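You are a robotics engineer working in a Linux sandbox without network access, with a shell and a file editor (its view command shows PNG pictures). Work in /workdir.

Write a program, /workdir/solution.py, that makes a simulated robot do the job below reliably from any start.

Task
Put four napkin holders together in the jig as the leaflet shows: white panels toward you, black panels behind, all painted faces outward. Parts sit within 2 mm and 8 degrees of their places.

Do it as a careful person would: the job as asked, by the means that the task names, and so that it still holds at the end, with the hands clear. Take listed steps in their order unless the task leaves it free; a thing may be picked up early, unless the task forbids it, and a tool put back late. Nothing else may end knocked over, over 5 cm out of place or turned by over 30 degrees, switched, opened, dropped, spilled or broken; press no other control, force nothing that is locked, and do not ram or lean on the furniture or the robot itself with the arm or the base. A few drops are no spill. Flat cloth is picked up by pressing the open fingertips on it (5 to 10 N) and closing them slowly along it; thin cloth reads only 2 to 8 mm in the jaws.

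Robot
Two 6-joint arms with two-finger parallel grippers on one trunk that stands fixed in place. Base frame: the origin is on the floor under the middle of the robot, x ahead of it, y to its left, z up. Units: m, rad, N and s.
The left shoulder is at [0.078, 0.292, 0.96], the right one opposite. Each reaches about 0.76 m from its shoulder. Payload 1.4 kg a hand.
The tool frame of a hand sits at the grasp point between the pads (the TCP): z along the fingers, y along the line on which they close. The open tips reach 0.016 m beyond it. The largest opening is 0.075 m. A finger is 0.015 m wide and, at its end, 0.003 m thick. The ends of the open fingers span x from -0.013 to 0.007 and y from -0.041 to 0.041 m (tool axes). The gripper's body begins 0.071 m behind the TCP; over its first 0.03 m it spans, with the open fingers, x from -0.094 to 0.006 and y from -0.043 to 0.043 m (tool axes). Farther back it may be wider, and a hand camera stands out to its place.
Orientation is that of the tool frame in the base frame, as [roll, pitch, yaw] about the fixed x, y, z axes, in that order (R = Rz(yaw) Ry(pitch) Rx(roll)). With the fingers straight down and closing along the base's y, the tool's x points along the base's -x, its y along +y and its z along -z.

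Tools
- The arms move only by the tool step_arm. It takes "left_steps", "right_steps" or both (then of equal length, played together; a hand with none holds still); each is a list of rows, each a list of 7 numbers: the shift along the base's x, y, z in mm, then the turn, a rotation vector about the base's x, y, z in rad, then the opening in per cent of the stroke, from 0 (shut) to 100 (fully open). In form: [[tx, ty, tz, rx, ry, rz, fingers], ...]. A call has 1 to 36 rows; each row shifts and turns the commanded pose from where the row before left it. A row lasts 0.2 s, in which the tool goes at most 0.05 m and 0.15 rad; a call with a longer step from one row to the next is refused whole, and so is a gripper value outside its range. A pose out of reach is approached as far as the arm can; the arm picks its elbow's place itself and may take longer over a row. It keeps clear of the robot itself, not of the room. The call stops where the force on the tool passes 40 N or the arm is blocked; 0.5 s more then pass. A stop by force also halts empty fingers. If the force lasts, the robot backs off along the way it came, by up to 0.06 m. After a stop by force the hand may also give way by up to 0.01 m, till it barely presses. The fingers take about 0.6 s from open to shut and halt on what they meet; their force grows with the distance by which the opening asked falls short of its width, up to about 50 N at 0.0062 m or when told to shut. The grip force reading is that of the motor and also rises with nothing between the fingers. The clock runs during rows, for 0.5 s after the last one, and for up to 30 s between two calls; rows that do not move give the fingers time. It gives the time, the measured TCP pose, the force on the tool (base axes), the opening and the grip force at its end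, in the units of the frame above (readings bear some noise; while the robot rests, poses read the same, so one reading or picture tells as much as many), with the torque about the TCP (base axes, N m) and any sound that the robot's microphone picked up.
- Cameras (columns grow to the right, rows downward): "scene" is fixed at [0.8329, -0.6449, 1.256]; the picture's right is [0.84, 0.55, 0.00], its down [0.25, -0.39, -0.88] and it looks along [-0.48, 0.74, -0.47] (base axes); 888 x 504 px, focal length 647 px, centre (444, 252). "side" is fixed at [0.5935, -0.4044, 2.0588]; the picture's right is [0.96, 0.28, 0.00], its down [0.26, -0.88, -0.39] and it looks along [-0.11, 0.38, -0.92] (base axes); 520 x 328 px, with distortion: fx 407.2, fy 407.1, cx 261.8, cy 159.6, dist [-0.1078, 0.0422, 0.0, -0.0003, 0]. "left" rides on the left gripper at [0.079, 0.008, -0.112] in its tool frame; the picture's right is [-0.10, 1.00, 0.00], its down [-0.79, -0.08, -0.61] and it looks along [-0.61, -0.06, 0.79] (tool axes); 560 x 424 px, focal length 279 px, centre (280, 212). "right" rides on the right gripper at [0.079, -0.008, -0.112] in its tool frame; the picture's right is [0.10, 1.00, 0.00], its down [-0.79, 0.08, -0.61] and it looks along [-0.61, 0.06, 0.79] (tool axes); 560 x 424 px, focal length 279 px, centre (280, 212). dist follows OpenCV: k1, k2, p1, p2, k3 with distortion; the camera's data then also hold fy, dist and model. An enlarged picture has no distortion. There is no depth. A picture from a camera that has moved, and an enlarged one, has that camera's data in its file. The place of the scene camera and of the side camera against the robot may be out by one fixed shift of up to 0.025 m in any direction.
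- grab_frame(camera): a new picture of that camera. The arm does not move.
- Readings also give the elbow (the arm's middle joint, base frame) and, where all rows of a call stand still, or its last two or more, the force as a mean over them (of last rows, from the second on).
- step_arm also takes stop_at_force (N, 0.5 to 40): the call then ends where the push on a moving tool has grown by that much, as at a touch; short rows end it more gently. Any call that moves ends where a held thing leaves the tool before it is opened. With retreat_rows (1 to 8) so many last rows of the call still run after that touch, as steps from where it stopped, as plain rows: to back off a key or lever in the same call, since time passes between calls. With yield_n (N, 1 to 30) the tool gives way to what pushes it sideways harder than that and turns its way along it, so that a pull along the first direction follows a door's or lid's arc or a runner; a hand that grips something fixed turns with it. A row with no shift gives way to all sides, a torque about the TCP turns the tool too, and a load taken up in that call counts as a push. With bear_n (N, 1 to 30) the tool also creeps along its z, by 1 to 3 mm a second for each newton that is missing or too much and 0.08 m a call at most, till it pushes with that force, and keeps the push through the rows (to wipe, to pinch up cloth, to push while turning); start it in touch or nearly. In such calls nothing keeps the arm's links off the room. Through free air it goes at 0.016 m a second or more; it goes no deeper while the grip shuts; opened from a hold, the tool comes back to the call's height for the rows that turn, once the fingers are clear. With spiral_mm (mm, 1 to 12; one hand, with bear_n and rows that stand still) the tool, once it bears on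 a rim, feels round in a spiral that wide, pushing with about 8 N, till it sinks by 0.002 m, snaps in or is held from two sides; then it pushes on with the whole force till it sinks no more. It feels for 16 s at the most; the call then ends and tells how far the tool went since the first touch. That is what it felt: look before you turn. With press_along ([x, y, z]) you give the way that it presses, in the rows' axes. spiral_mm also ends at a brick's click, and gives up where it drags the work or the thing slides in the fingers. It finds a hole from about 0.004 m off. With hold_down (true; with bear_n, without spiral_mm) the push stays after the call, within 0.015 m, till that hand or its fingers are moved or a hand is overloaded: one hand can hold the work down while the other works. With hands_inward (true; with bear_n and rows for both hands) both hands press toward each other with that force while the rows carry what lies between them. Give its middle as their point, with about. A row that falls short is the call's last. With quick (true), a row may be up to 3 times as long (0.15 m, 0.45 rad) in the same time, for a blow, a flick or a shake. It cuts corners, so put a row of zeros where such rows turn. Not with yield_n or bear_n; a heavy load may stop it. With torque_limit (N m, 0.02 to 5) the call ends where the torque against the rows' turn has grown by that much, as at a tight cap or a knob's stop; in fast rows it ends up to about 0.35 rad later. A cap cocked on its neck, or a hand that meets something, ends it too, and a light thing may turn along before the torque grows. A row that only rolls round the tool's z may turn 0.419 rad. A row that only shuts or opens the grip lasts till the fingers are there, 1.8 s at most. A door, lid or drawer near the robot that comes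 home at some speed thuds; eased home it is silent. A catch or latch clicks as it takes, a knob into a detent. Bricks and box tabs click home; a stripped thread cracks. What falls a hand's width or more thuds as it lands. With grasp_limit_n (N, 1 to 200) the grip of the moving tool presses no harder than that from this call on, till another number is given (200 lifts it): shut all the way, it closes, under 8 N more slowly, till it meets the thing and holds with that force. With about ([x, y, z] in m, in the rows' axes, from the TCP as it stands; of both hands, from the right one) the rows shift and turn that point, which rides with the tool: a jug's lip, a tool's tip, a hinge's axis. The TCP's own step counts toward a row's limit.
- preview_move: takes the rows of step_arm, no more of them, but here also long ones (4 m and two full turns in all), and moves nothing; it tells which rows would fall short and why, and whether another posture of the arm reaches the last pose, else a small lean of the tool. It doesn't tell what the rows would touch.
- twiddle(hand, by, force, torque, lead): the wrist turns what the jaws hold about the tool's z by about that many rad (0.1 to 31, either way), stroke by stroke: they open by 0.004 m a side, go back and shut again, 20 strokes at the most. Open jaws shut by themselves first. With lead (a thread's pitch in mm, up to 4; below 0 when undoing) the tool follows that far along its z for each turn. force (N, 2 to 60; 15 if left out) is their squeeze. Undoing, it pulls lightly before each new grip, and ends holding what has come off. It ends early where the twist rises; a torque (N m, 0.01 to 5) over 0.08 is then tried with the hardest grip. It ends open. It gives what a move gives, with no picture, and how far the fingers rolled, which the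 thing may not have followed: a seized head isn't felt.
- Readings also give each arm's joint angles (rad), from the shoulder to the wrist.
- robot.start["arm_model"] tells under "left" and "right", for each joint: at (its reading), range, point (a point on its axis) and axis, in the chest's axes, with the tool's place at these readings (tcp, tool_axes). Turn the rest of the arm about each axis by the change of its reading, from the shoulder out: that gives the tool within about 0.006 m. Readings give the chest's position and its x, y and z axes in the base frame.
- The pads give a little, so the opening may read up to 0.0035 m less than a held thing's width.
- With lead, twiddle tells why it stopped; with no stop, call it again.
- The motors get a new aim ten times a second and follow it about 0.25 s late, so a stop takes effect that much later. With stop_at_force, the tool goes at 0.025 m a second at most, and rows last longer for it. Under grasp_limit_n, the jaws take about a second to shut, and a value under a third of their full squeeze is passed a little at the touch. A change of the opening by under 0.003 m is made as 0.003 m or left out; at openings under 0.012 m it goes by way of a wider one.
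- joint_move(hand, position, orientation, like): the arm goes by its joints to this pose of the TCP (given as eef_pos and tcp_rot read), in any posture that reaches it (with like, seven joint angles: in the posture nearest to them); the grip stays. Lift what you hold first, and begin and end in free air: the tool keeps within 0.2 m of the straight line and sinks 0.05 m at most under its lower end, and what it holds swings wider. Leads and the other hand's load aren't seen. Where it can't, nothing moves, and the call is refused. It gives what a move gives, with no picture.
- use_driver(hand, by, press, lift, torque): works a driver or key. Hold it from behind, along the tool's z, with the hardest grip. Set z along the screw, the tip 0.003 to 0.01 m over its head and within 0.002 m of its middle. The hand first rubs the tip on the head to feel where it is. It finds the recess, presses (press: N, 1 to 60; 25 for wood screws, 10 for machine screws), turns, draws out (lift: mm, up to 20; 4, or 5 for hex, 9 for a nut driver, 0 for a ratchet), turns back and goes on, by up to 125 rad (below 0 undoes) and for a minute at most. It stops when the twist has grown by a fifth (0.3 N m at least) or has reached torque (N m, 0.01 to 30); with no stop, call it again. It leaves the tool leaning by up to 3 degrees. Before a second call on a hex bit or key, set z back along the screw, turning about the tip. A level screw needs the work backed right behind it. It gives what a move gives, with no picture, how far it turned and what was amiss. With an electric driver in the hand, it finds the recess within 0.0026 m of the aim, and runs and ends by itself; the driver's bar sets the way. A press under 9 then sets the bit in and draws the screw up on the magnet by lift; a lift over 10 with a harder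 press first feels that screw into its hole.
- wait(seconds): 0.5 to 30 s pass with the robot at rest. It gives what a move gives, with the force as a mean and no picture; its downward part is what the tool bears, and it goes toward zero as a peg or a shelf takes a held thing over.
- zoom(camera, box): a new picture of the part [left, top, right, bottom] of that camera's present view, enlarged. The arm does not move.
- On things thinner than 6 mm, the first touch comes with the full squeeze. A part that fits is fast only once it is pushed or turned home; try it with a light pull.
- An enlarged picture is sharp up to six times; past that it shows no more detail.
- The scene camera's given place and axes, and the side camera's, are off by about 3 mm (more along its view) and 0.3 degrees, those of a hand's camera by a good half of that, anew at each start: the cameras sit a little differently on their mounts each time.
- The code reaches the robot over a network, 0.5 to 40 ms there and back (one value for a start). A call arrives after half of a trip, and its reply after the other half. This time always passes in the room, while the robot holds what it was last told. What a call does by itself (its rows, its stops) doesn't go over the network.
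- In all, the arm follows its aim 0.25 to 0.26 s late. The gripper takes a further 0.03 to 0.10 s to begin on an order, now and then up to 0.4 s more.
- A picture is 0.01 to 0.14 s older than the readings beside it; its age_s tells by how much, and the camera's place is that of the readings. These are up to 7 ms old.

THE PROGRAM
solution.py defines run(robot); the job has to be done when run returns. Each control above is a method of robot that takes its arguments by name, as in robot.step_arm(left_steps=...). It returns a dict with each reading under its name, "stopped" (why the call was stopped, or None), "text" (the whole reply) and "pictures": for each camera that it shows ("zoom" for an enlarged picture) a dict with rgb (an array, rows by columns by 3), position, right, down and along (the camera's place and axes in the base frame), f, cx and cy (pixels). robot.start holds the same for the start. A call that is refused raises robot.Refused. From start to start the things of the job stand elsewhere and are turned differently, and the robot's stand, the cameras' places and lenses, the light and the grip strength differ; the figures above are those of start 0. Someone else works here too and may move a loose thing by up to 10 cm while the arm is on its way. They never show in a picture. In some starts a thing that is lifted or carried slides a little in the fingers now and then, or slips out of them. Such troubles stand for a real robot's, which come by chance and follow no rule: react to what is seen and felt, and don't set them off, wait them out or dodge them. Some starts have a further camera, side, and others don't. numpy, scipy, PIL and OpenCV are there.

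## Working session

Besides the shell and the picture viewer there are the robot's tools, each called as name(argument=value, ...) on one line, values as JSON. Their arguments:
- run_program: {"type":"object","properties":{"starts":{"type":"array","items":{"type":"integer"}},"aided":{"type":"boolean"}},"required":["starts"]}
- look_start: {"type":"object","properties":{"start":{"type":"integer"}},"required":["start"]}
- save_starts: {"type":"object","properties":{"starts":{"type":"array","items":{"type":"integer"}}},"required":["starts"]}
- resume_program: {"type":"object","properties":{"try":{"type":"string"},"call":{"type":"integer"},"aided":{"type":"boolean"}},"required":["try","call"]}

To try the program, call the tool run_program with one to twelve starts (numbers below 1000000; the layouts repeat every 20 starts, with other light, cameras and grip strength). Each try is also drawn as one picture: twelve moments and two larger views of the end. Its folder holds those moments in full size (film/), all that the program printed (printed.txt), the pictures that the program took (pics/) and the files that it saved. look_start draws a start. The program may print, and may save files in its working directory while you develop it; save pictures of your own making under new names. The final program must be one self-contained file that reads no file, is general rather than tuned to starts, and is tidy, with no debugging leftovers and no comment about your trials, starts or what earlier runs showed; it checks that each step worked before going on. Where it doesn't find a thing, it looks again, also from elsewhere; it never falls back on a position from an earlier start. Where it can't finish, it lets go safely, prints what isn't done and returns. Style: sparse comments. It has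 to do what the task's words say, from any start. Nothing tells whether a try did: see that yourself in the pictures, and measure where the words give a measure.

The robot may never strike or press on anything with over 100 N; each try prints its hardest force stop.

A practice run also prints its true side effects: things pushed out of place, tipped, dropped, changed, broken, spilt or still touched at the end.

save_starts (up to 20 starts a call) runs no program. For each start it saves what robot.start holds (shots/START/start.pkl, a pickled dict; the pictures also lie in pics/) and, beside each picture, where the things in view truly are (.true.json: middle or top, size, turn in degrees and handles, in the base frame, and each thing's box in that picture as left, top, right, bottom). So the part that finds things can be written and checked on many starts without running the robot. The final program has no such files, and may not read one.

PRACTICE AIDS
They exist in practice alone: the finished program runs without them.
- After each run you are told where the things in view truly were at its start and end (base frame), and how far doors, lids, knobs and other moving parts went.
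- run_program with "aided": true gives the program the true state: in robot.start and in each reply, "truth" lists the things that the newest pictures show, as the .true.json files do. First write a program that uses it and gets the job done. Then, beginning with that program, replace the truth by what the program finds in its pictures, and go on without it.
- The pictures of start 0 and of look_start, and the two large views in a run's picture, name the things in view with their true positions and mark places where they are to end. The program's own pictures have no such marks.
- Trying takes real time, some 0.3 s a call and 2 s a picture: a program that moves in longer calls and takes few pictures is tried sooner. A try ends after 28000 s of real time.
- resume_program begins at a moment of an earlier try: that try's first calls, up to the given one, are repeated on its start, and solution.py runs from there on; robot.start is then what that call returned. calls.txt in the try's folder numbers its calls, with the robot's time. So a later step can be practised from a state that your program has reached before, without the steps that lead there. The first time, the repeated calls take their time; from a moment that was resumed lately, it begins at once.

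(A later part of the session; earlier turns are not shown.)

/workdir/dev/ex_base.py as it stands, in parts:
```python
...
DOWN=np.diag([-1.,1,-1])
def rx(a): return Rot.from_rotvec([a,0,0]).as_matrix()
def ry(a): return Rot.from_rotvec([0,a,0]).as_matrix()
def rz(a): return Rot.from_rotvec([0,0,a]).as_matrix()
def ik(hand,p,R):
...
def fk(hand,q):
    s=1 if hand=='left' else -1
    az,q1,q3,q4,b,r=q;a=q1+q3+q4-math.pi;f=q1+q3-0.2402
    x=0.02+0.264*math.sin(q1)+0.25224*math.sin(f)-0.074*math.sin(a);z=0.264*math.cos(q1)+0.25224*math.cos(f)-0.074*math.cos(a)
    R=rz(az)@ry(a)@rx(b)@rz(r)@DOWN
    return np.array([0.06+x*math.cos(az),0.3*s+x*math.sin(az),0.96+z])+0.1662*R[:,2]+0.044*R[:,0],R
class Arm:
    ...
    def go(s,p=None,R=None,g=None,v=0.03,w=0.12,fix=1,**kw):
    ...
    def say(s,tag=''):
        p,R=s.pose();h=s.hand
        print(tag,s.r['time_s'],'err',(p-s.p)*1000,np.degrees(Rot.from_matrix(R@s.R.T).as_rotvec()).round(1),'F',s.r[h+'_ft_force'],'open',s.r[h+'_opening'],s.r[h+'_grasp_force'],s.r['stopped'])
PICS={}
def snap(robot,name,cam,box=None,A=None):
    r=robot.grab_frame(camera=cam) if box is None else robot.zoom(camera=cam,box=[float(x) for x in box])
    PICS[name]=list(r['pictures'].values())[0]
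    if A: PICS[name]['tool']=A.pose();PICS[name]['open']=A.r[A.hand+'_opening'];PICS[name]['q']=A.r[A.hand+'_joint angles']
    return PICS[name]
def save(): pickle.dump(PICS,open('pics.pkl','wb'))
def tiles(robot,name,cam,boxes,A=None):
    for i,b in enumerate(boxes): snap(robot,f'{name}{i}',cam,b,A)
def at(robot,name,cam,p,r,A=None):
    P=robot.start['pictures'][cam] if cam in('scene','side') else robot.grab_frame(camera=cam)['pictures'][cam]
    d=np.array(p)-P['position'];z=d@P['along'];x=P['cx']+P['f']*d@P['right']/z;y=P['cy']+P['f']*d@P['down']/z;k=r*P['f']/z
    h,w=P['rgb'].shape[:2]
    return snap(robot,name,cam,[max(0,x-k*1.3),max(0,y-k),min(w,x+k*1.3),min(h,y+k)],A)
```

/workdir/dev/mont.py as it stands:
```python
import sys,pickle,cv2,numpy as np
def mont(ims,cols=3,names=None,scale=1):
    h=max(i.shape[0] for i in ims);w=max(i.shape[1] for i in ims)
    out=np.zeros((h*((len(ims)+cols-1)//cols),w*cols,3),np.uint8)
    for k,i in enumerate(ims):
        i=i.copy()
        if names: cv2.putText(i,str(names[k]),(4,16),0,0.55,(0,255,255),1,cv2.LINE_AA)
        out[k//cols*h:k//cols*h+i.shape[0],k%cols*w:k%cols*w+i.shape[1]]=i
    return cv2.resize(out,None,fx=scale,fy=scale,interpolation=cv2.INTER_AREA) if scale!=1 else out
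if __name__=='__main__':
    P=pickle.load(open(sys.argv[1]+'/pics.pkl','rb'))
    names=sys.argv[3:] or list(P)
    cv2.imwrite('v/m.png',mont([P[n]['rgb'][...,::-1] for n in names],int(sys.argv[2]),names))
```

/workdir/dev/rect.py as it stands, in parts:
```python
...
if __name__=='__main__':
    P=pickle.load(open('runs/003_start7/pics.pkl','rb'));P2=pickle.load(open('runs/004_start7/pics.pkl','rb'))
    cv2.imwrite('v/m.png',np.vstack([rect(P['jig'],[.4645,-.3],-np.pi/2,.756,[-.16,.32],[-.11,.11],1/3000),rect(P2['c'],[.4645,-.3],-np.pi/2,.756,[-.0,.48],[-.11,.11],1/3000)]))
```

View /workdir/v/m1.png

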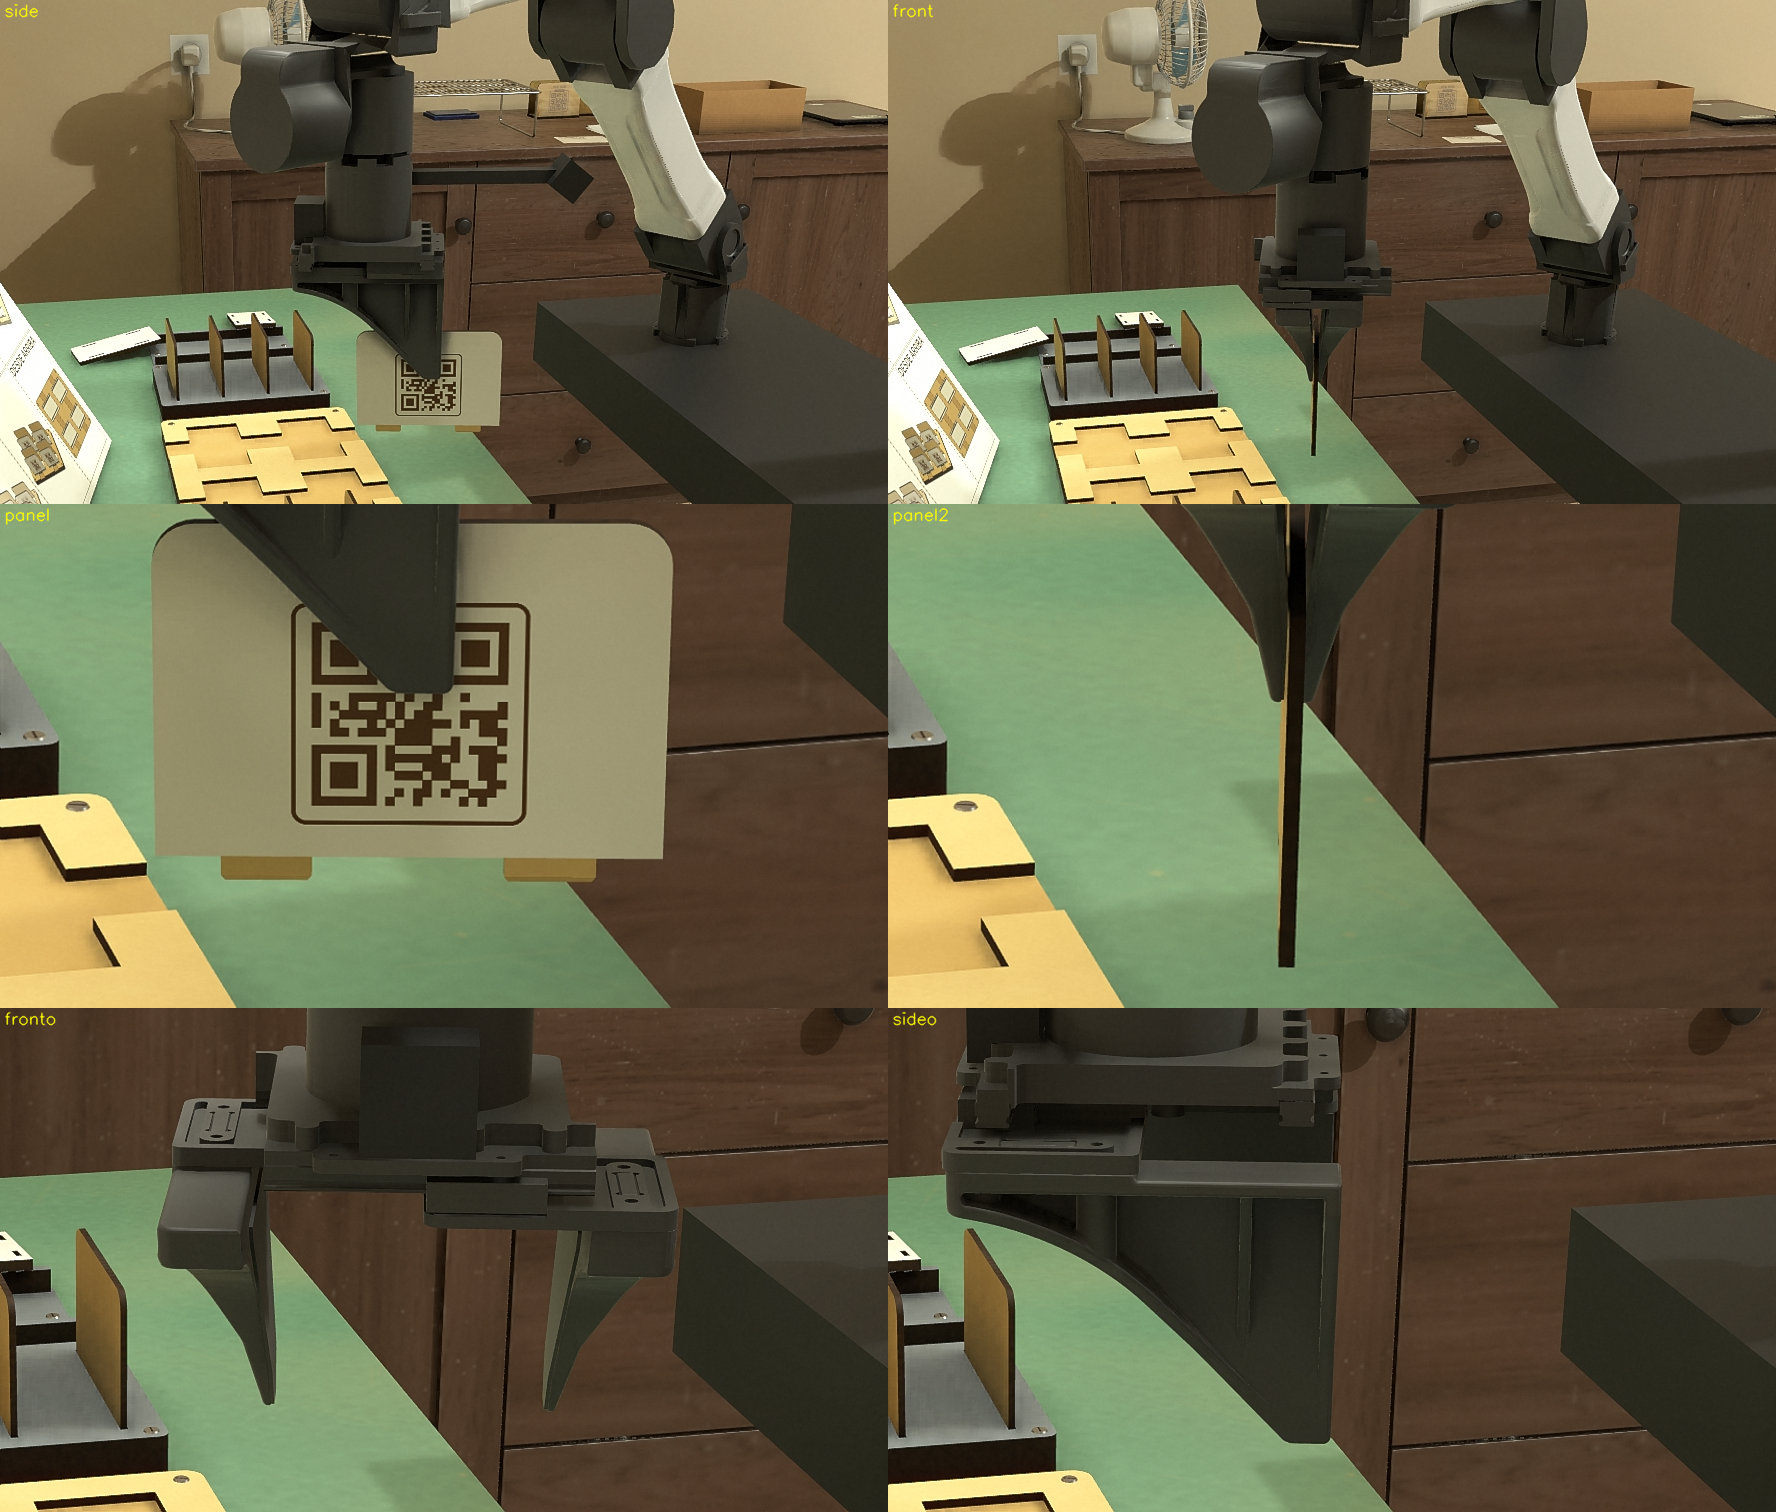

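View /workdir/v/m.png

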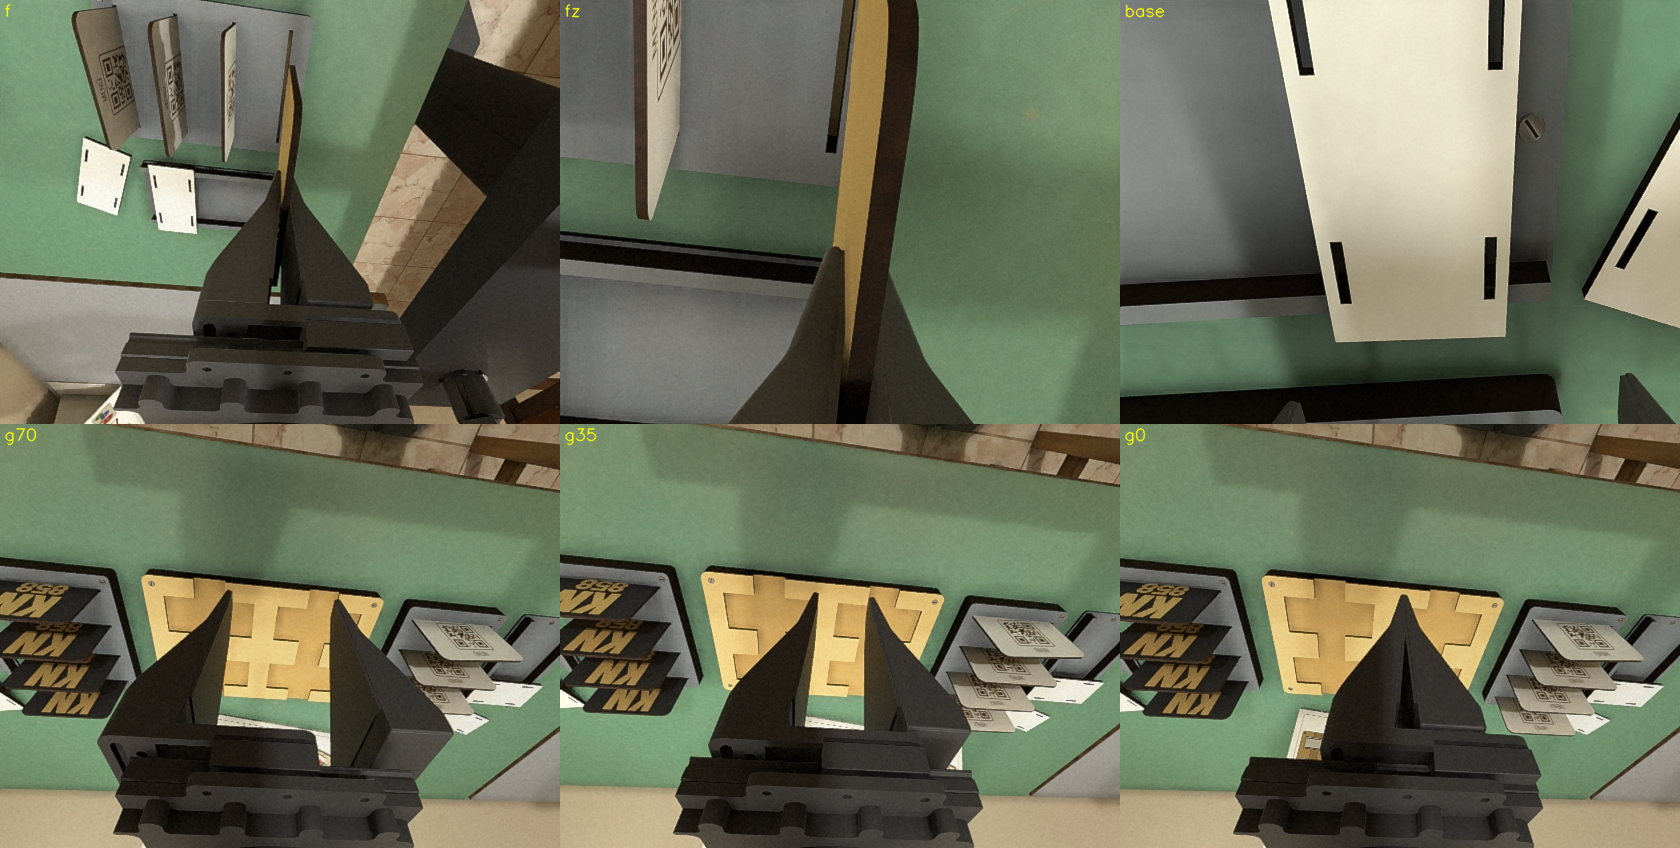

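```bash
cd /workdir
mkdir -p parts; cat > parts/a_head.py <<'EOF'
"""Assemble four napkin holders in their jig.

Everything is planned in the station frame: origin on the table under the jig's middle,
x along the panels, y away from the robot, z up.
"""
import itertools
import math

import cv2
import numpy as np
from scipy.ndimage import gaussian_filter1d, maximum_filter1d
from scipy.spatial import ConvexHull
from scipy.spatial.transform import Rotation

MM = 0.001
DEG = math.pi / 180
inv = np.linalg.inv
norm = np.linalg.norm


# ---------------------------------------------------------------- poses

def pose(position=(0, 0, 0), turn=(0, 0, 0)):
    T = np.eye(4)
    T[:3, :3] = Rotation.from_rotvec(turn).as_matrix()
    T[:3, 3] = position
    return T


def shift(x=0.0, y=0.0, z=0.0):
    return pose((x, y, z))


def rot_x(angle):
    return pose(turn=(angle, 0, 0))


def rot_y(angle):
    return pose(turn=(0, angle, 0))


def rot_z(angle):
    return pose(turn=(0, 0, angle))


def carry(T, points):
    return np.asarray(points) @ T[:3, :3].T + T[:3, 3]


def nudged(T, step):
    """T shifted by step[:3] and turned about its own origin by step[3:], in the outer axes."""
    out = pose(T[:3, 3] + step[:3], step[3:])
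    out[:3, :3] = out[:3, :3] @ T[:3, :3]
    return out


def gap(A, B):
    """The step that nudges A into B."""
    return np.r_[B[:3, 3] - A[:3, 3], Rotation.from_matrix(B[:3, :3] @ A[:3, :3].T).as_rotvec()]


def spread(shift_mm, turn_deg):
    sigma = np.r_[np.ones(3) * shift_mm * MM, np.ones(3) * turn_deg * DEG]
    return np.diag(sigma ** 2)

EOF
cat > parts/c_vision.py <<'EOF'

# ---------------------------------------------------------------- fitting shapes to pictures

class View:
    """A picture, its lens and the camera's pose."""

    def __init__(self, picture):
        self.rgb = np.ascontiguousarray(picture["rgb"][..., :3], np.float32)
        self.size = np.array(self.rgb.shape[1::-1])
        self.f = picture["f"]
        self.centre = np.array([picture["cx"], picture["cy"]]) - 0.5
        axes = np.array([picture[k] for k in ("right", "down", "along")]).T
        self.stated = pose(picture["position"], Rotation.from_matrix(axes).as_rotvec())
        self.T = self.stated
        self.covers = []

    def project(self, points):
        local = (np.asarray(points) - self.T[:3, 3]) @ self.T[:3, :3]
        depth = local[..., 2]
        return self.centre + self.f * local[..., :2] / np.maximum(depth, 1e-3)[..., None], depth

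    def rays(self, pixels):
        flat = (pixels - self.centre) / self.f
        return flat @ self.T[:3, :2].T + self.T[:3, 2]

    def holds(self, pixels, margin=0):
        return np.all((pixels >= margin) & (pixels <= self.size - 1 - margin), axis=-1)

    def sample(self, pixels, blur=0.0):
        image = cv2.GaussianBlur(self.rgb, (0, 0), blur) if blur else self.rgb
        return cv2.remap(image, pixels.astype(np.float32), None, cv2.INTER_LINEAR, borderMode=cv2.BORDER_REPLICATE)

    def cast(self, pixels, bodies):
        """Depth, colour and index of the body that each pixel meets first."""
        flat = pixels.reshape(-1, 2)
        rays = self.rays(flat)
        depth = np.where(rays[:, 2] < 0, self.T[2, 3] / np.maximum(-rays[:, 2], 1e-9), 1e9)
        colour = np.tile(np.float32(GREEN), (len(flat), 1))
        owner = np.full(len(flat), -1)
        for index, body in enumerate(bodies):
            eye = carry(inv(body.T), self.T[:3, 3])
            for solid in body.solids:
                corners, ahead = self.project(carry(body.T, solid.corners))
                if ahead.max() <= 0:
                    continue
                near = np.arange(len(flat))
                if ahead.min() > 1e-3:
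                    low, high = corners.min(0), corners.max(0)
                    if np.any(high < -50) or np.any(low > self.size + 50):
                        continue
                    x, y = flat.T
                    near = np.flatnonzero((x >= low[0]) & (x <= high[0]) & (y >= low[1]) & (y <= high[1]))
                slope = rays[near] @ (body.T[:3, :3] @ solid.normals.T)
                reach = (solid.offsets - solid.normals @ eye) / np.where(slope == 0, 1e-12, slope)
                entry = np.where(slope < 0, reach, -np.inf)
                first = entry.max(1)
                hit = (first > 0) & (first < depth[near]) & (first <= np.where(slope >= 0, reach, np.inf).min(1))
                depth[near[hit]] = first[hit]
                colour[near[hit]] = solid.colours[entry[hit].argmax(1)]
                owner[near[hit]] = index
        shape = pixels.shape[:-1]
        return depth.reshape(shape), colour.reshape(*shape, 3), owner.reshape(shape)

    def shows(self, points, bodies, slack=1 * MM):
        pixels, depth = self.project(points)
        free = self.cast(pixels, bodies + self.covers)[0] > depth - slack
        return free & self.holds(pixels) & (depth > 0.02)


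def outline(view, body, spacing):
    """Points on the edges of a body that face the camera, and the edges' directions."""
    points, tangents = [np.zeros((0, 3))], [np.zeros((0, 3))]
    eye = carry(inv(body.T), view.T[:3, 3])
    for solid in body.solids:
        if not len(solid.edges):
            continue
        facing = solid.normals @ eye > solid.offsets
        edges = solid.edges[facing[solid.edges[:, 2]] | facing[solid.edges[:, 3]]]
        corners = carry(body.T, solid.corners)
        pixels, depth = view.project(corners)
        for a, b in edges[:, :2]:
            length = min(norm(pixels[a] - pixels[b]), 3000)
            if max(depth[a], depth[b]) > 0.02 and length > 7:
                count = max(1, round(length / spacing))
                share = (np.arange(count) + 0.5) / count
                points.append(corners[a] + share[:, None] * (corners[b] - corners[a]))
                tangents.append(np.tile(corners[b] - corners[a], (count, 1)))
    return np.vstack(points), np.vstack(tangents)


class Edges:
    """Visible edge points of some bodies, with how well the picture matches at each sideways slip."""

    def __init__(self, view, targets, scene, reach, spacing=9):
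        self.view = view
        step = max(0.5, reach / 20)
        found = [outline(view, body, spacing) for body in targets]
        points, tangents = (np.vstack(part) for part in zip(*found))
        seen = view.shows(points, scene, 0.4 * MM) & view.holds(view.project(points)[0], 5)
        points, tangents = points[seen], tangents[seen]
        pixels = view.project(points)[0]
        along = view.project(points + 1e-4 * tangents / norm(tangents, axis=1)[:, None])[0] - pixels
        along /= norm(along, axis=1)[:, None] + 1e-12
        across = along[:, ::-1] * [1, -1]

        window = np.hanning(18)[1:-1]
        line = pixels[:, None] + across[:, None] * (np.arange(-8, 9) * step)[:, None]
        _, colour, owner = view.cast(line, scene + view.covers)
        expected = np.diff(gaussian_filter1d(colour, 1.6, axis=1, mode="nearest"), axis=1)
        power = np.einsum("nkc,k->n", expected ** 2, window)
        keep = (power > 150) & np.all(owner < len(scene), axis=1)
        self.points, self.pixels, self.across = points[keep], pixels[keep], across[keep]

        count = int(np.ceil(reach / step))
        self.step, self.slips = step, np.arange(-count, count + 1) * step
        self.match = self.strength = np.zeros((0, len(self.slips)))
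        if not keep.any():
            return
        line = self.pixels[:, None] + self.across[:, None] * (np.arange(-8 - count, 9 + count) * step)[:, None]
        sideways = along[keep][:, None] * 2
        profile = view.sample(np.vstack([line - sideways, line, line + sideways]), 1.2 * step)
        profile = np.diff(profile.reshape(3, *line.shape[:2], 3).mean(0), axis=1)
        frames = np.lib.stride_tricks.sliding_window_view(profile, 16, axis=1)
        unit = expected[keep] * window[:, None] / np.sqrt(power[keep])[:, None, None]
        self.strength = np.einsum("nsck,nkc->ns", frames, unit)
        energy = np.einsum("nsck,k->ns", frames ** 2, window)
        self.match = self.strength / np.sqrt(energy + 12 + 0.02 * power[keep, None])

    def jacobian(self, pivot):
        """Sideways slip of each point, in pixels, for a nudge about the pivot."""
        view = self.view
        depth = view.project(self.points)[1]
        axial = np.einsum("nk,nk->n", self.across, self.pixels - view.centre)
        pull = (view.f * self.across @ view.T[:3, :2].T - axial[:, None] * view.T[:3, 2]) / depth[:, None]
        return np.hstack([pull, np.cross(self.points - pivot, pull)])

    def peaks(self):
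        """The best slip of each point and its weight."""
        middle = self.strength[:, 1:-1]
        summit = (middle >= self.strength[:, :-2]) & (middle > self.strength[:, 2:])
        merit = np.where(summit, self.match[:, 1:-1] - 0.2 * (self.slips[1:-1] / self.slips[-1]) ** 2, -1)
        best = merit.argmax(1) + 1
        rows = np.arange(len(best))
        low, top, high = (self.strength[rows, best + k] for k in (-1, 0, 1))
        fine = np.clip(0.5 * (high - low) / np.maximum(2 * top - low - high, 1e-9), -0.5, 0.5)
        weight = np.clip((self.match[rows, best] - 0.4) / 0.4, 0, 1) * summit[rows, best - 1]
        return self.slips[best] + fine * self.step, weight


def vote(sets, pivot, prior):
    """The nudge within the prior that most edge points agree on."""
    root = np.linalg.cholesky(prior)
    J = np.vstack([e.jacobian(pivot) / e.step for e in sets]) @ root
    table = np.vstack([np.clip(e.match, 0, None) ** 2 for e in sets])
    middle = table.shape[1] // 2
    table = np.pad(table, ((0, 0), (1, 1)))
    pick = np.linspace(0, len(J) - 1, min(len(J), 400)).astype(int)
    J, table = J[pick], table[pick]
    _, gains, axes = np.linalg.svd(J / math.sqrt(len(J)), full_matrices=False)

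    def score(tries, width):
        wide = gaussian_filter1d(maximum_filter1d(table, width, axis=1), width / 3, axis=1)
        slots = np.clip(np.rint(tries @ J.T).astype(int) + middle + 1, 0, table.shape[1] - 1)
        return wide[np.arange(len(J)), slots].mean(1) - 0.002 * (tries ** 2).sum(1)

    ticks = [np.linspace(-3, 3, 2 * int(min(8, g * 1.2)) + 1) if g > 0.9 else [0] for g in gains[:3]]
    tries = np.array(list(itertools.product(*ticks))) @ axes[:3]
    tries = tries[np.argsort(-score(tries, 5))[:30]]
    random = np.random.default_rng(0)
    for width in (5, 5, 3, 3, 3, 1, 1, 1):
        jitter = random.normal(size=(600, 6)) * np.minimum(0.7, 0.25 * (width + 0.5) / gains) @ axes
        tries = np.vstack([tries, np.repeat(tries, 20, axis=0)[:600] + jitter[:20 * len(tries)]])
        tries = tries[np.argsort(-score(tries, width))[:30]]
    return root @ tries[0]


class Fit:
    """Outcome of a fit: the share and number of edge points that agree, and what they pin down."""

    def __init__(self, share=0.0, count=0, information=np.zeros((6, 6)), pull=np.zeros(6)):
        self.share, self.count, self.information, self.pull = share, count, information, pull


def fit(views, targets, scene, get, put, prior, spacing=9):
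    """Align the targets' edges with the pictures by changing the one pose that get and put handle."""
    start = get()
    sets = [Edges(view, targets, scene, 2, 2 * spacing) for view in views]
    J = np.vstack([e.jacobian(start[:3, 3]) for e in sets])
    if len(J) < 6:
        return Fit()
    doubt = np.percentile(np.sqrt(np.einsum("ni,ij,nj->n", J, prior, J)), 80)
    if doubt > 1.5:
        sets = [Edges(view, targets, scene, np.clip(3 * doubt, 8, 70), 1.3 * spacing) for view in views]
        if sum(len(e.points) for e in sets) < 6:
            return Fit()
        put(nudged(start, vote(sets, start[:3, 3], prior)))
    stiffness = inv(prior)
    result = Fit()
    for reach in (8, 5, 3) if doubt > 6 else (5, 3):
        now = get()
        sets = [Edges(view, targets, scene, reach, spacing) for view in views]
        J = np.vstack([e.jacobian(now[:3, 3]) for e in sets])
        if len(J) < 6:
            return Fit()
        slip, merit = (np.concatenate(part) for part in zip(*(e.peaks() for e in sets)))
        step = np.zeros(6)
        for width in np.geomspace(reach / 2, 0.5, 8):
            weight = merit / (1 + ((slip - J @ step) / width) ** 2) ** 2
            weight /= 0.5 ** 2 + weight.sum() * 0.06 ** 2
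            information, pull = J.T @ (J * weight[:, None]), J.T @ (weight * slip)
            step = np.linalg.solve(information + stiffness, pull - stiffness @ gap(start, now))
        put(nudged(now, step))
        good = (abs(slip - J @ step) < 1.0) & (merit > 0.3)
        result = Fit(good.mean(), good.sum(), information, pull + information @ gap(start, now))
    return result


def fit_body(views, body, scene, prior):
    scene = scene if body in scene else scene + [body]
    return fit(views, [body], scene, lambda: body.T, lambda T: setattr(body, "T", T), prior, 6)


def fit_camera(views, targets, scene, prior):
    """Correct the pose that these views share. The prior is about the camera's own place."""
    start = views[0].T
    covers = [(cover, inv(start) @ cover.T) for cover in views[0].covers if cover.rides]

    def put(ghost):
        for view in views:
            view.T = start @ inv(ghost) @ start
        for cover, mount in covers:
            cover.T = views[0].T @ mount

    # Moving the camera one way is moving the world the other.
    result = fit(views, targets, scene, lambda: start @ inv(views[0].T) @ start, put, prior)
    result.pull = -result.pull
    return result

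EOF
cat > parts/b_shapes.py <<'EOF'

# ---------------------------------------------------------------- shapes

GREEN, GREY, CHAR = (92, 142, 102), (112, 112, 117), (24, 20, 16)
WOOD, HOLLOW, RAW, RIM = (226, 186, 108), (192, 152, 86), (165, 125, 62), (52, 37, 27)
WHITE, SLOT, PAPER = (235, 230, 215), (45, 40, 32), (225, 222, 210)
PAINT = {"white": (175, 168, 148), "black": (34, 31, 28)}


class Solid:
    """A convex solid: corners, face planes with their colours, and edges (corner, corner, face, face)."""

    def __init__(self, corners, normals, offsets, colours, edges=()):
        self.corners, self.normals, self.offsets = corners, normals, offsets
        self.colours, self.edges = np.float32(colours), np.array(edges, int)


class Body:
    def __init__(self, solids, T=None, rides=False):
        self.solids, self.T, self.rides = solids, np.eye(4) if T is None else T, rides


def prism(ring, low, high, top, side, bottom=None, frame=np.eye(4)):
    """A solid over an anticlockwise outline, in millimetres."""
    ring, n = np.array(ring, float), len(ring)
    run = np.roll(ring, -1, axis=0) - ring
    outward = np.c_[run[:, 1], -run[:, 0], np.zeros(n)] / norm(run, axis=1)[:, None]
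    corners = np.vstack([np.c_[ring, np.full(n, low)], np.c_[ring, np.full(n, high)]]) * MM
    normals = np.vstack([outward, [0, 0, -1], [0, 0, 1]]) @ frame[:3, :3].T
    corners = carry(frame, corners)
    edges = []
    for i in np.flatnonzero(norm(run, axis=1) > 2.8):
        j = (i + 1) % n
        edges.append((n + i, n + j, i, n + 1))
        if high - low > 0.5:
            edges.append((i, j, i, n))
            if outward[i] @ outward[i - 1] < 0.3:
                edges.append((i, n + i, i, (i - 1) % n))
    return Solid(corners, normals, (normals @ corners.T).max(1), [side] * n + [bottom or side, top], edges)


def oblong(x0, x1, y0, y1, radii=(0, 0, 0, 0)):
    ring = []
    for k, (x, y) in enumerate([(x1, y1), (x0, y1), (x0, y0), (x1, y0)]):
        r, diagonal = radii[k], (k + 0.5) * math.pi / 2
        cx, cy = x - r * np.sign(math.cos(diagonal)), y - r * np.sign(math.sin(diagonal))
        turns = (k + np.linspace(0, 1, 6 if r else 1)) * math.pi / 2
        ring += [(cx + r * math.cos(a), cy + r * math.sin(a)) for a in turns]
    return ring


def hull(corners_mm):
    corners = np.array(corners_mm, float) * MM
    planes = np.unique(ConvexHull(corners).equations.round(7), axis=0)
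    return Solid(corners, planes[:, :3], -planes[:, 3], [CHAR] * len(planes))


def mirrors(ring):
    """An outline and its mirror images in both axes."""
    return [[(sx * x, sy * y) for x, y in ring][::sx * sy] for sx in (1, -1) for sy in (1, -1)]

EOF
cat > dev/model0.py <<'EOF'
D0=dict(JX=135,JY=93,JR=7,JF=12,JT=16,PX=64,PY=46,PL=50.5,PW=25.5,CH=17,RX=230,RL=62,RW=90,RT=16,RR=5,SL=51,SW=2,TX=370,TL=48,TW=90,TF=3,RA=34,RB=39,TT=15,TW2=90,
  BL=50,BW=25,BT=5.5,SX=28,SY=20,SXL=9.3,SYW=1.8,PH=68.5,PT=1.5,PZ=11.5,TAB=9,TABH=5.5,PLN=50)
def station(D):
    g=type('g',(),D)
    S=[prism(oblong(-g.JX,g.JX,-g.JY,g.JY,[g.JR]*4),0,g.JF,HOLLOW,CHAR)]
    rings=[oblong(-g.PX+g.PL,g.PX-g.PL,-g.JY,g.JY),oblong(-g.PX+g.CH,g.PX-g.CH,-g.PY+g.PW,g.PY-g.PW)]
    rings+=mirrors(oblong(-g.PX+g.CH,g.PX-g.CH,g.PY+g.PW,g.JY))[:2]
    rings+=mirrors(oblong(g.PX+g.CH,g.JX,g.PY+g.PW,g.JY,(g.JR,0,0,0)))
    rings+=mirrors(oblong(g.PX+g.CH,g.JX,-g.PY+g.PW,g.PY-g.PW))[::2]
    rings+=mirrors(oblong(g.PX+g.PL,g.JX,-g.PY-g.PW,g.PY+g.PW))[::2]
    S+=[prism(r,g.JF,g.JT,WOOD,CHAR) for r in rings]
    S+=[prism(r,0,g.RT,GREY,CHAR) for r in mirrors(oblong(g.RX-g.RL,g.RX+g.RL,-g.RW,g.RW,[g.RR]*4))[::2]]
    for y in (24,72): S+=[prism(r,g.RT,g.RT+.02,SLOT,SLOT) for r in mirrors(oblong(g.RX-g.SL,g.RX+g.SL,y-g.SW,y+g.SW))]
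    S+=[prism(r,0,g.TF,GREY,CHAR) for r in mirrors(oblong(g.TX-g.TL,g.TX+g.TL,-g.TW,g.TW,[3]*4))[::2]]
    for a,b in((g.RA,g.RB),(-g.RB,-g.RA)): S+=[prism(r,g.TF,g.TT,GREY,CHAR) for r in mirrors(oblong(g.TX+a,g.TX+b,-g.TW2,g.TW2))[::2]]
    return S
def base(D):
    g=type('g',(),D)
    return [prism(oblong(-g.BL,g.BL,-g.BW,g.BW),-g.BT,0,WHITE,CHAR,RAW)]+[prism(r,0,.02,SLOT,SLOT) for r in mirrors(oblong(g.SX-g.SXL,g.SX+g.SXL,g.SY-g.SYW,g.SY+g.SYW))]
def panel(D,c):
    g=type('g',(),D);F=rot_x(np.pi/2)
    return [prism(oblong(-g.PLN,g.PLN,0,g.PH,(8,8,0,0)),-g.PT,g.PT,PAINT[c],RIM,RAW,F)]+[prism(oblong(x-g.TAB,x+g.TAB,-g.TABH,0),-g.PT,g.PT,RAW,RIM,RAW,F) for x in(-g.SX,g.SX)]
def hand(opening,grow=3):
    S=[]
    for s in(1,-1):
        a=opening*500
        pts=[(x,s*(a+y),z) for x,ys,z in[(5,(0,3),16),(-7,(0,3),16),(6,(0,11),-8),(-28,(0,11),-8),(7,(0,34),-42),(-48,(0,34),-30)] for y in ys]
        pts2=[(x,s*(a+y),z) for x,z in[(7,-40),(-48,-28),(-93,-44),(-93,-62),(7,-62)] for y in(0,35)]
        S+=[hull([np.add(p,d) for p in P for d in np.vstack([np.eye(3),-np.eye(3)])*grow]) for P in(pts,pts2)]
    S.append(hull([(x,y,z) for x in(-97,10) for y in(-48,48) for z in(-52,-100)]))
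    return S
def draw(view,targets,scene,scale=1):
    im=np.clip(view.rgb[...,::-1],0,255).astype(np.uint8).copy()
    if scale!=1: im=cv2.resize(im,None,fx=scale,fy=scale,interpolation=cv2.INTER_CUBIC)
    e=Edges(view,targets,scene,3,7)
    if len(e.points):
        s,w=e.peaks()
        for p,a,b in zip(e.pixels,s,w):
            cv2.circle(im,tuple(np.rint(((p+.5)*scale-.5)*16).astype(int)),16,(255,255,0) if b>.3 and abs(a)<1 else (0,0,255),-1,cv2.LINE_AA,4)
    if view.covers:
        g=np.stack(np.meshgrid(np.arange(0,view.size[0],2.),np.arange(0,view.size[1],2.)),-1)
        m=(view.cast(g,view.covers)[2]>=0).astype(np.uint8)
        for c in cv2.findContours(m,cv2.RETR_LIST,cv2.CHAIN_APPROX_SIMPLE)[0]: cv2.polylines(im,[(c*2*scale).astype(np.int32)],True,(255,0,255),1)
    return im
EOF
cat > dev/t1.py <<'EOF'
import pickle,time,sys
sys.path.insert(0,'dev')
for f in ['parts/a_head.py','parts/b_shapes.py','parts/c_vision.py','dev/model0.py']: exec(open(f).read())
from mont import mont
np.set_printoptions(precision=2,suppress=True,linewidth=150)
P=pickle.load(open('runs/003_start7/pics.pkl','rb'));P.update(pickle.load(open('runs/004_start7/pics.pkl','rb')))
ST=shift(.4645,-.3,.74)@rot_z(-np.pi/2)
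def mount(h):
    s=1 if h=='left' else -1
    T=np.eye(4);T[:3,3]=[.0788,.0079*s,-.1125];r=np.array([-.098*s,.995,0]);a=np.array([-.608,-.06*s,.7916]);T[:3,:3]=Rotation.from_matrix(np.c_[r,np.cross(a,r),a]).as_matrix();return T
st=Body(station(D0));pan=[Body(panel(D0,c),shift(x,y,.0115)) for c,x in(('white',-.23),('black',.23)) for y in(-.072,-.024,.024,.072)]
ims=[]
for n in ['jig','jigb2','blk','b','c','L2']:
    v=View(P[n]);v.T=inv(ST)@v.T;T0=v.T
    v.covers=[Body(hand(.075),v.T@inv(mount('left' if n[0]=='L' else 'right')),True)]
    t=time.time();r=fit_camera([v],[st],[st]+pan,spread(5,2.5));print(n,time.time()-t,r.share,r.count,gap(T0,v.T)*np.repeat([1000,1/DEG],3))
    ims.append(draw(v,[st]+pan,[st]+pan))
cv2.imwrite('v/m.png',mont(ims))
EOF
python3 dev/t1.py
```

```text
jig 0.14176607131958008 0.7270788912579957 341 [ 7.22  0.59 -2.24  0.85  1.8   1.54]
jigb2 0.10362410545349121 0.8774038461538461 365 [ 7.7   2.15 -1.29  0.42  1.71  1.52]
blk 0.11853957176208496 0.6850393700787402 348 [ 7.35 -0.72 -4.05  1.53  1.73  1.32]
b 0.13004207611083984 0.7883211678832117 216 [ 1.95 -2.06  1.37  0.05  1.05  1.39]
c 0.1046302318572998 0.5198019801980198 105 [16.1  -8.16 -1.38  1.83  3.07  1.99]
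L2 0.07936525344848633 0.43577981651376146 95 [  5.96  -9.07 -23.82  -0.88  -1.97   2.53]
```

View /workdir/v/m.png

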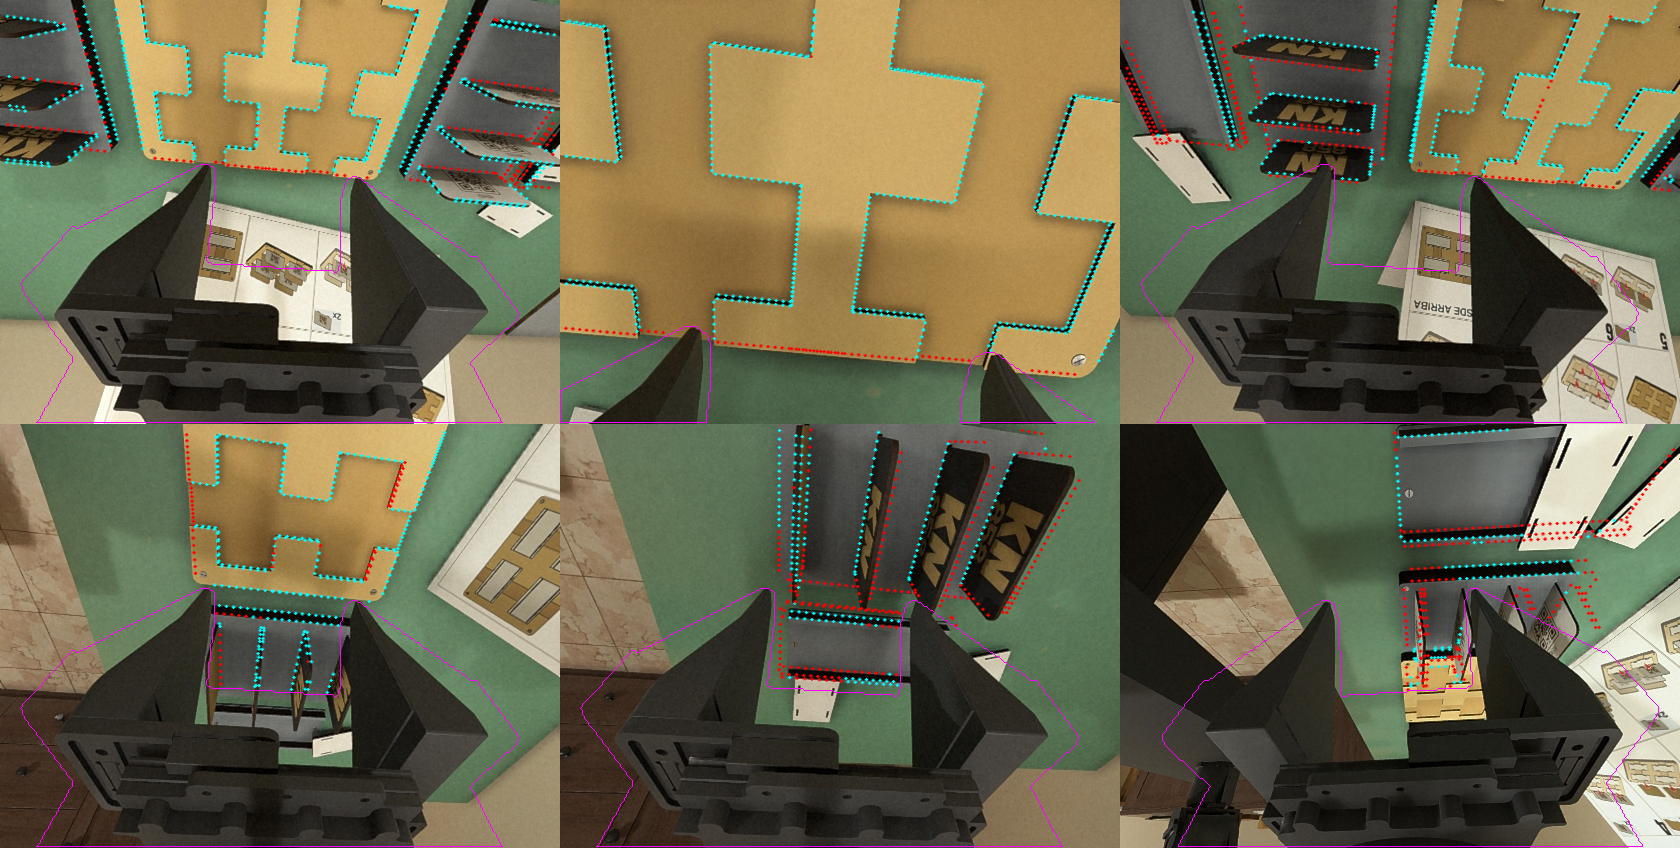

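```bash
cd /workdir; cat dev/ex_base.py - > solution.py <<'EOF'
def run(robot):
    T=robot.start['truth'];pn=[t for t in T if 'panel' in t['name']]
    C=np.mean([t['centre'] for t in pn],0);C[2]=.74;yaw=np.radians(pn[0]['yaw']);S=rz(yaw)
    PICS['truth']=T;PICS['st']=(C,yaw);PICS['scene']=robot.start['pictures']['scene']
    for k,u in enumerate([-.3,-.1,0,.15,.33]): at(robot,f'sz{k}','scene',C+S@[u,0,.02],.1)
    rng=np.random.default_rng(int(robot.start['left_eef_pos'][0]*1e4))
    A=Arm(robot,'right');B=Arm(robot,'left')
    park={'right':[0.2,-0.55,0.98],'left':[0.2,0.55,1.0]}
    for X,Y in((A,B),(B,A)):
        Y.go([*Y.p[:2],1.0]);Y.go(park[Y.hand],DOWN)
        X.go([*X.p[:2],1.0])
        snap(robot,X.hand+'_tips',X.hand,[190,120,380,260],X)
        n=0
        for it in range(20000):
            p=C+S@[rng.uniform(-.45,.45),rng.uniform(-.2,.03),rng.uniform(.14,.25)]
            R=rz(rng.uniform(-3.14,3.14))@ry(rng.uniform(-.7,.3))@rx(rng.uniform(-.2,.2))@DOWN
            q,m=ik(X.hand,p,R)
            if m<.02 or abs(q[3])>1.45 or abs(q[5])>1.95 or abs(q[4])>.6 or p[0]<.27 or abs(p[1]-Y.p[1])<.4: continue
            cam=p+R@[.079,0,-.112];d=R@[-.3,0,.95];hit=S.T@(cam+d*(.75-cam[2])/d[2]-C)
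            if abs(hit[0])>.38 or abs(hit[1])>.08 or cam[0]<.2: continue
            q0,_=ik(X.hand,*X.pose());ok=True
            for t in np.linspace(0,1,12)[1:]:
                pp,RR=fk(X.hand,q0+(q-q0)*t)
                for o in([0,0,.016],[-.09,0,-.05],[.11,0,-.12]):
                    w=S.T@(pp+RR@o-C)
                    if w[2]<.11 or w[1]>.11: ok=False
            if not ok: continue
            X.go(p,R);X.r=robot.wait(seconds=0.5)
            snap(robot,f'{X.hand}_{n}',X.hand,A=X);tiles(robot,f'{X.hand}_{n}_',X.hand,[[40,0,280,182],[280,0,520,182]],X)
            n+=1
            if n==14:break
        X.say(X.hand);X.go([*X.p[:2],1.0] if ik(X.hand,np.array([*X.p[:2],1.0]),X.R)[1]>.01 else X.p)
        X.go([0.3,0.3 if X is B else -0.3,1.0],DOWN)
    save()
EOF
```

```text
(no output)
```

run_program(starts=[6,12,27], aided=true)

```text
start 6: the program ran to its end; ended at 109 s after 111 calls; force stops 0; side effects: none; picture: runs/006_start6/film.png
truly, at the start (base frame, m): white panel middle [0.257, 0.158, 0.783], turned -45.0 degrees; white panel middle [0.291, 0.192, 0.783], turned -45.0 degrees; white panel middle [0.325, 0.226, 0.783], turned -45.0 degrees; white panel middle [0.358, 0.26, 0.783], turned -45.0 degrees; white base middle [0.277, 0.419, 0.743], turned 151.0 degrees; white base middle [0.238, 0.344, 0.758], turned -47.0 degrees; black panel middle [0.582, -0.168, 0.783], turned -45.0 degrees; black panel middle [0.616, -0.134, 0.783], turned -45.0 degrees; black panel middle [0.649, -0.1, 0.783], turned -45.0 degrees; black panel middle [0.683, -0.066, 0.783], turned -45.0 degrees; white base middle [0.667, -0.25, 0.756], turned 142.0 degrees; white base middle [0.487, -0.169, 0.743], turned -145.0 degrees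; leaflet middle [0.567, 0.269, 0.873], turned -51.0 degrees
truly, at the end (base frame, m): white panel middle [0.257, 0.158, 0.783], turned -45.0 degrees; white panel middle [0.291, 0.192, 0.783], turned -45.0 degrees; white panel middle [0.325, 0.226, 0.783], turned -45.0 degrees; white panel middle [0.358, 0.26, 0.783], turned -45.0 degrees; white base middle [0.277, 0.419, 0.743], turned 151.0 degrees; white base middle [0.238, 0.344, 0.758], turned -47.0 degrees; black panel middle [0.582, -0.168, 0.783], turned -45.0 degrees; black panel middle [0.616, -0.134, 0.783], turned -45.0 degrees; black panel middle [0.649, -0.1, 0.783], turned -45.0 degrees; black panel middle [0.683, -0.066, 0.783], turned -45.0 degrees; white base middle [0.667, -0.25, 0.756], turned 142.0 degrees; white base middle [0.487, -0.169, 0.743], turned -145.0 degrees; leaflet middle [0.567, 0.269, 0.873], turned -51.0 degrees
right 87.0 err [ 0.5744 -0.2258  0.6289] [-0.2 -0.2 -0. ] F [-1.2, 0.3, -0.7] open 0.0751 0.0 None
left 100.9 err [ 0.8 -0.5 -0.2] [-0.  -0.1  0.1] F [-1.1, -0.5, -0.7] open 0.0751 0.1 None

start 12: the program ran to its end; ended at 116 s after 111 calls; force stops 0; side effects: none; picture: runs/006_start12/film.png
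truly, at the start (base frame, m): white panel middle [0.257, 0.158, 0.783], turned -45.0 degrees; white panel middle [0.291, 0.192, 0.783], turned -45.0 degrees; white panel middle [0.325, 0.226, 0.783], turned -45.0 degrees; white panel middle [0.358, 0.26, 0.783], turned -45.0 degrees; white base middle [0.281, 0.016, 0.743], turned -67.0 degrees; white base middle [0.238, 0.344, 0.758], turned -47.0 degrees; black panel middle [0.582, -0.168, 0.783], turned -45.0 degrees; black panel middle [0.616, -0.134, 0.783], turned -45.0 degrees; black panel middle [0.649, -0.1, 0.783], turned -45.0 degrees; black panel middle [0.683, -0.066, 0.783], turned -45.0 degrees; white base middle [0.756, -0.299, 0.752], turned -47.0 degrees; white base middle [0.455, -0.18, 0.743], turned 121.0 degrees; leaflet middle [0.703, 0.261, 0.873], turned -57.0 degrees
truly, at the end (base frame, m): white panel middle [0.257, 0.158, 0.783], turned -45.0 degrees; white panel middle [0.291, 0.192, 0.783], turned -45.0 degrees; white panel middle [0.325, 0.226, 0.783], turned -45.0 degrees; white panel middle [0.358, 0.26, 0.783], turned -45.0 degrees; white base middle [0.281, 0.016, 0.743], turned -67.0 degrees; white base middle [0.238, 0.344, 0.758], turned -47.0 degrees; black panel middle [0.582, -0.168, 0.783], turned -45.0 degrees; black panel middle [0.616, -0.134, 0.783], turned -45.0 degrees; black panel middle [0.649, -0.1, 0.783], turned -45.0 degrees; black panel middle [0.683, -0.066, 0.783], turned -45.0 degrees; white base middle [0.756, -0.299, 0.752], turned -47.0 degrees; white base middle [0.455, -0.18, 0.743], turned 121.0 degrees; leaflet middle [0.703, 0.261, 0.873], turned -57.0 degrees
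right 93.8 err [0.8154 0.6881 0.4162] [-0.1 -0.2  0.4] F [-2.2, -1.6, 0.0] open 0.075 0.2 None
left 108.0 err [ 0.4 -0.6  0. ] [0. 0. 0.] F [0.4, -0.3, 1.0] open 0.075 0.1 None

start 27: the program ran to its end; ended at 211 s after 195 calls; force stops 0; side effects: none; picture: runs/006_start27/film.png
truly, at the start (base frame, m): white panel middle [0.393, -0.07, 0.783], turned -90.0 degrees; white panel middle [0.441, -0.07, 0.783], turned -90.0 degrees; white panel middle [0.489, -0.07, 0.783], turned -90.0 degrees; white panel middle [0.537, -0.07, 0.783], turned -90.0 degrees; white base middle [0.602, 0.063, 0.743], turned -111.0 degrees; white base middle [0.511, 0.075, 0.758], turned -92.0 degrees; black panel middle [0.392, -0.53, 0.783], turned -90.0 degrees; black panel middle [0.44, -0.53, 0.783], turned -90.0 degrees; black panel middle [0.488, -0.53, 0.783], turned -90.0 degrees; black panel middle [0.536, -0.53, 0.783], turned -90.0 degrees; white base middle [0.415, -0.758, 0.751], turned -91.0 degrees; white base middle [0.59, -0.693, 0.751], turned -169.0 degrees
truly, at the end (base frame, m): white panel middle [0.393, -0.07, 0.783], turned -90.0 degrees; white panel middle [0.441, -0.07, 0.783], turned -90.0 degrees; white panel middle [0.489, -0.07, 0.783], turned -90.0 degrees; white panel middle [0.537, -0.07, 0.783], turned -90.0 degrees; white base middle [0.602, 0.063, 0.743], turned -111.0 degrees; white base middle [0.511, 0.075, 0.758], turned -92.0 degrees; black panel middle [0.392, -0.53, 0.783], turned -90.0 degrees; black panel middle [0.44, -0.53, 0.783], turned -90.0 degrees; black panel middle [0.488, -0.53, 0.783], turned -90.0 degrees; black panel middle [0.536, -0.53, 0.783], turned -90.0 degrees; white base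 middle [0.415, -0.758, 0.751], turned -91.0 degrees; white base middle [0.59, -0.693, 0.751], turned -169.0 degrees
right 112.1 err [-0.3772  0.13   -0.7456] [-0.   0.1 -0.2] F [1.1, -1.5, 0.4] open 0.075 0.1 None
left 204.9 err [-0.3765  0.5385  0.8109] [ 0.  -0.2  0.3] F [0.4, 0.9, -0.7] open 0.075 0.1 None
```

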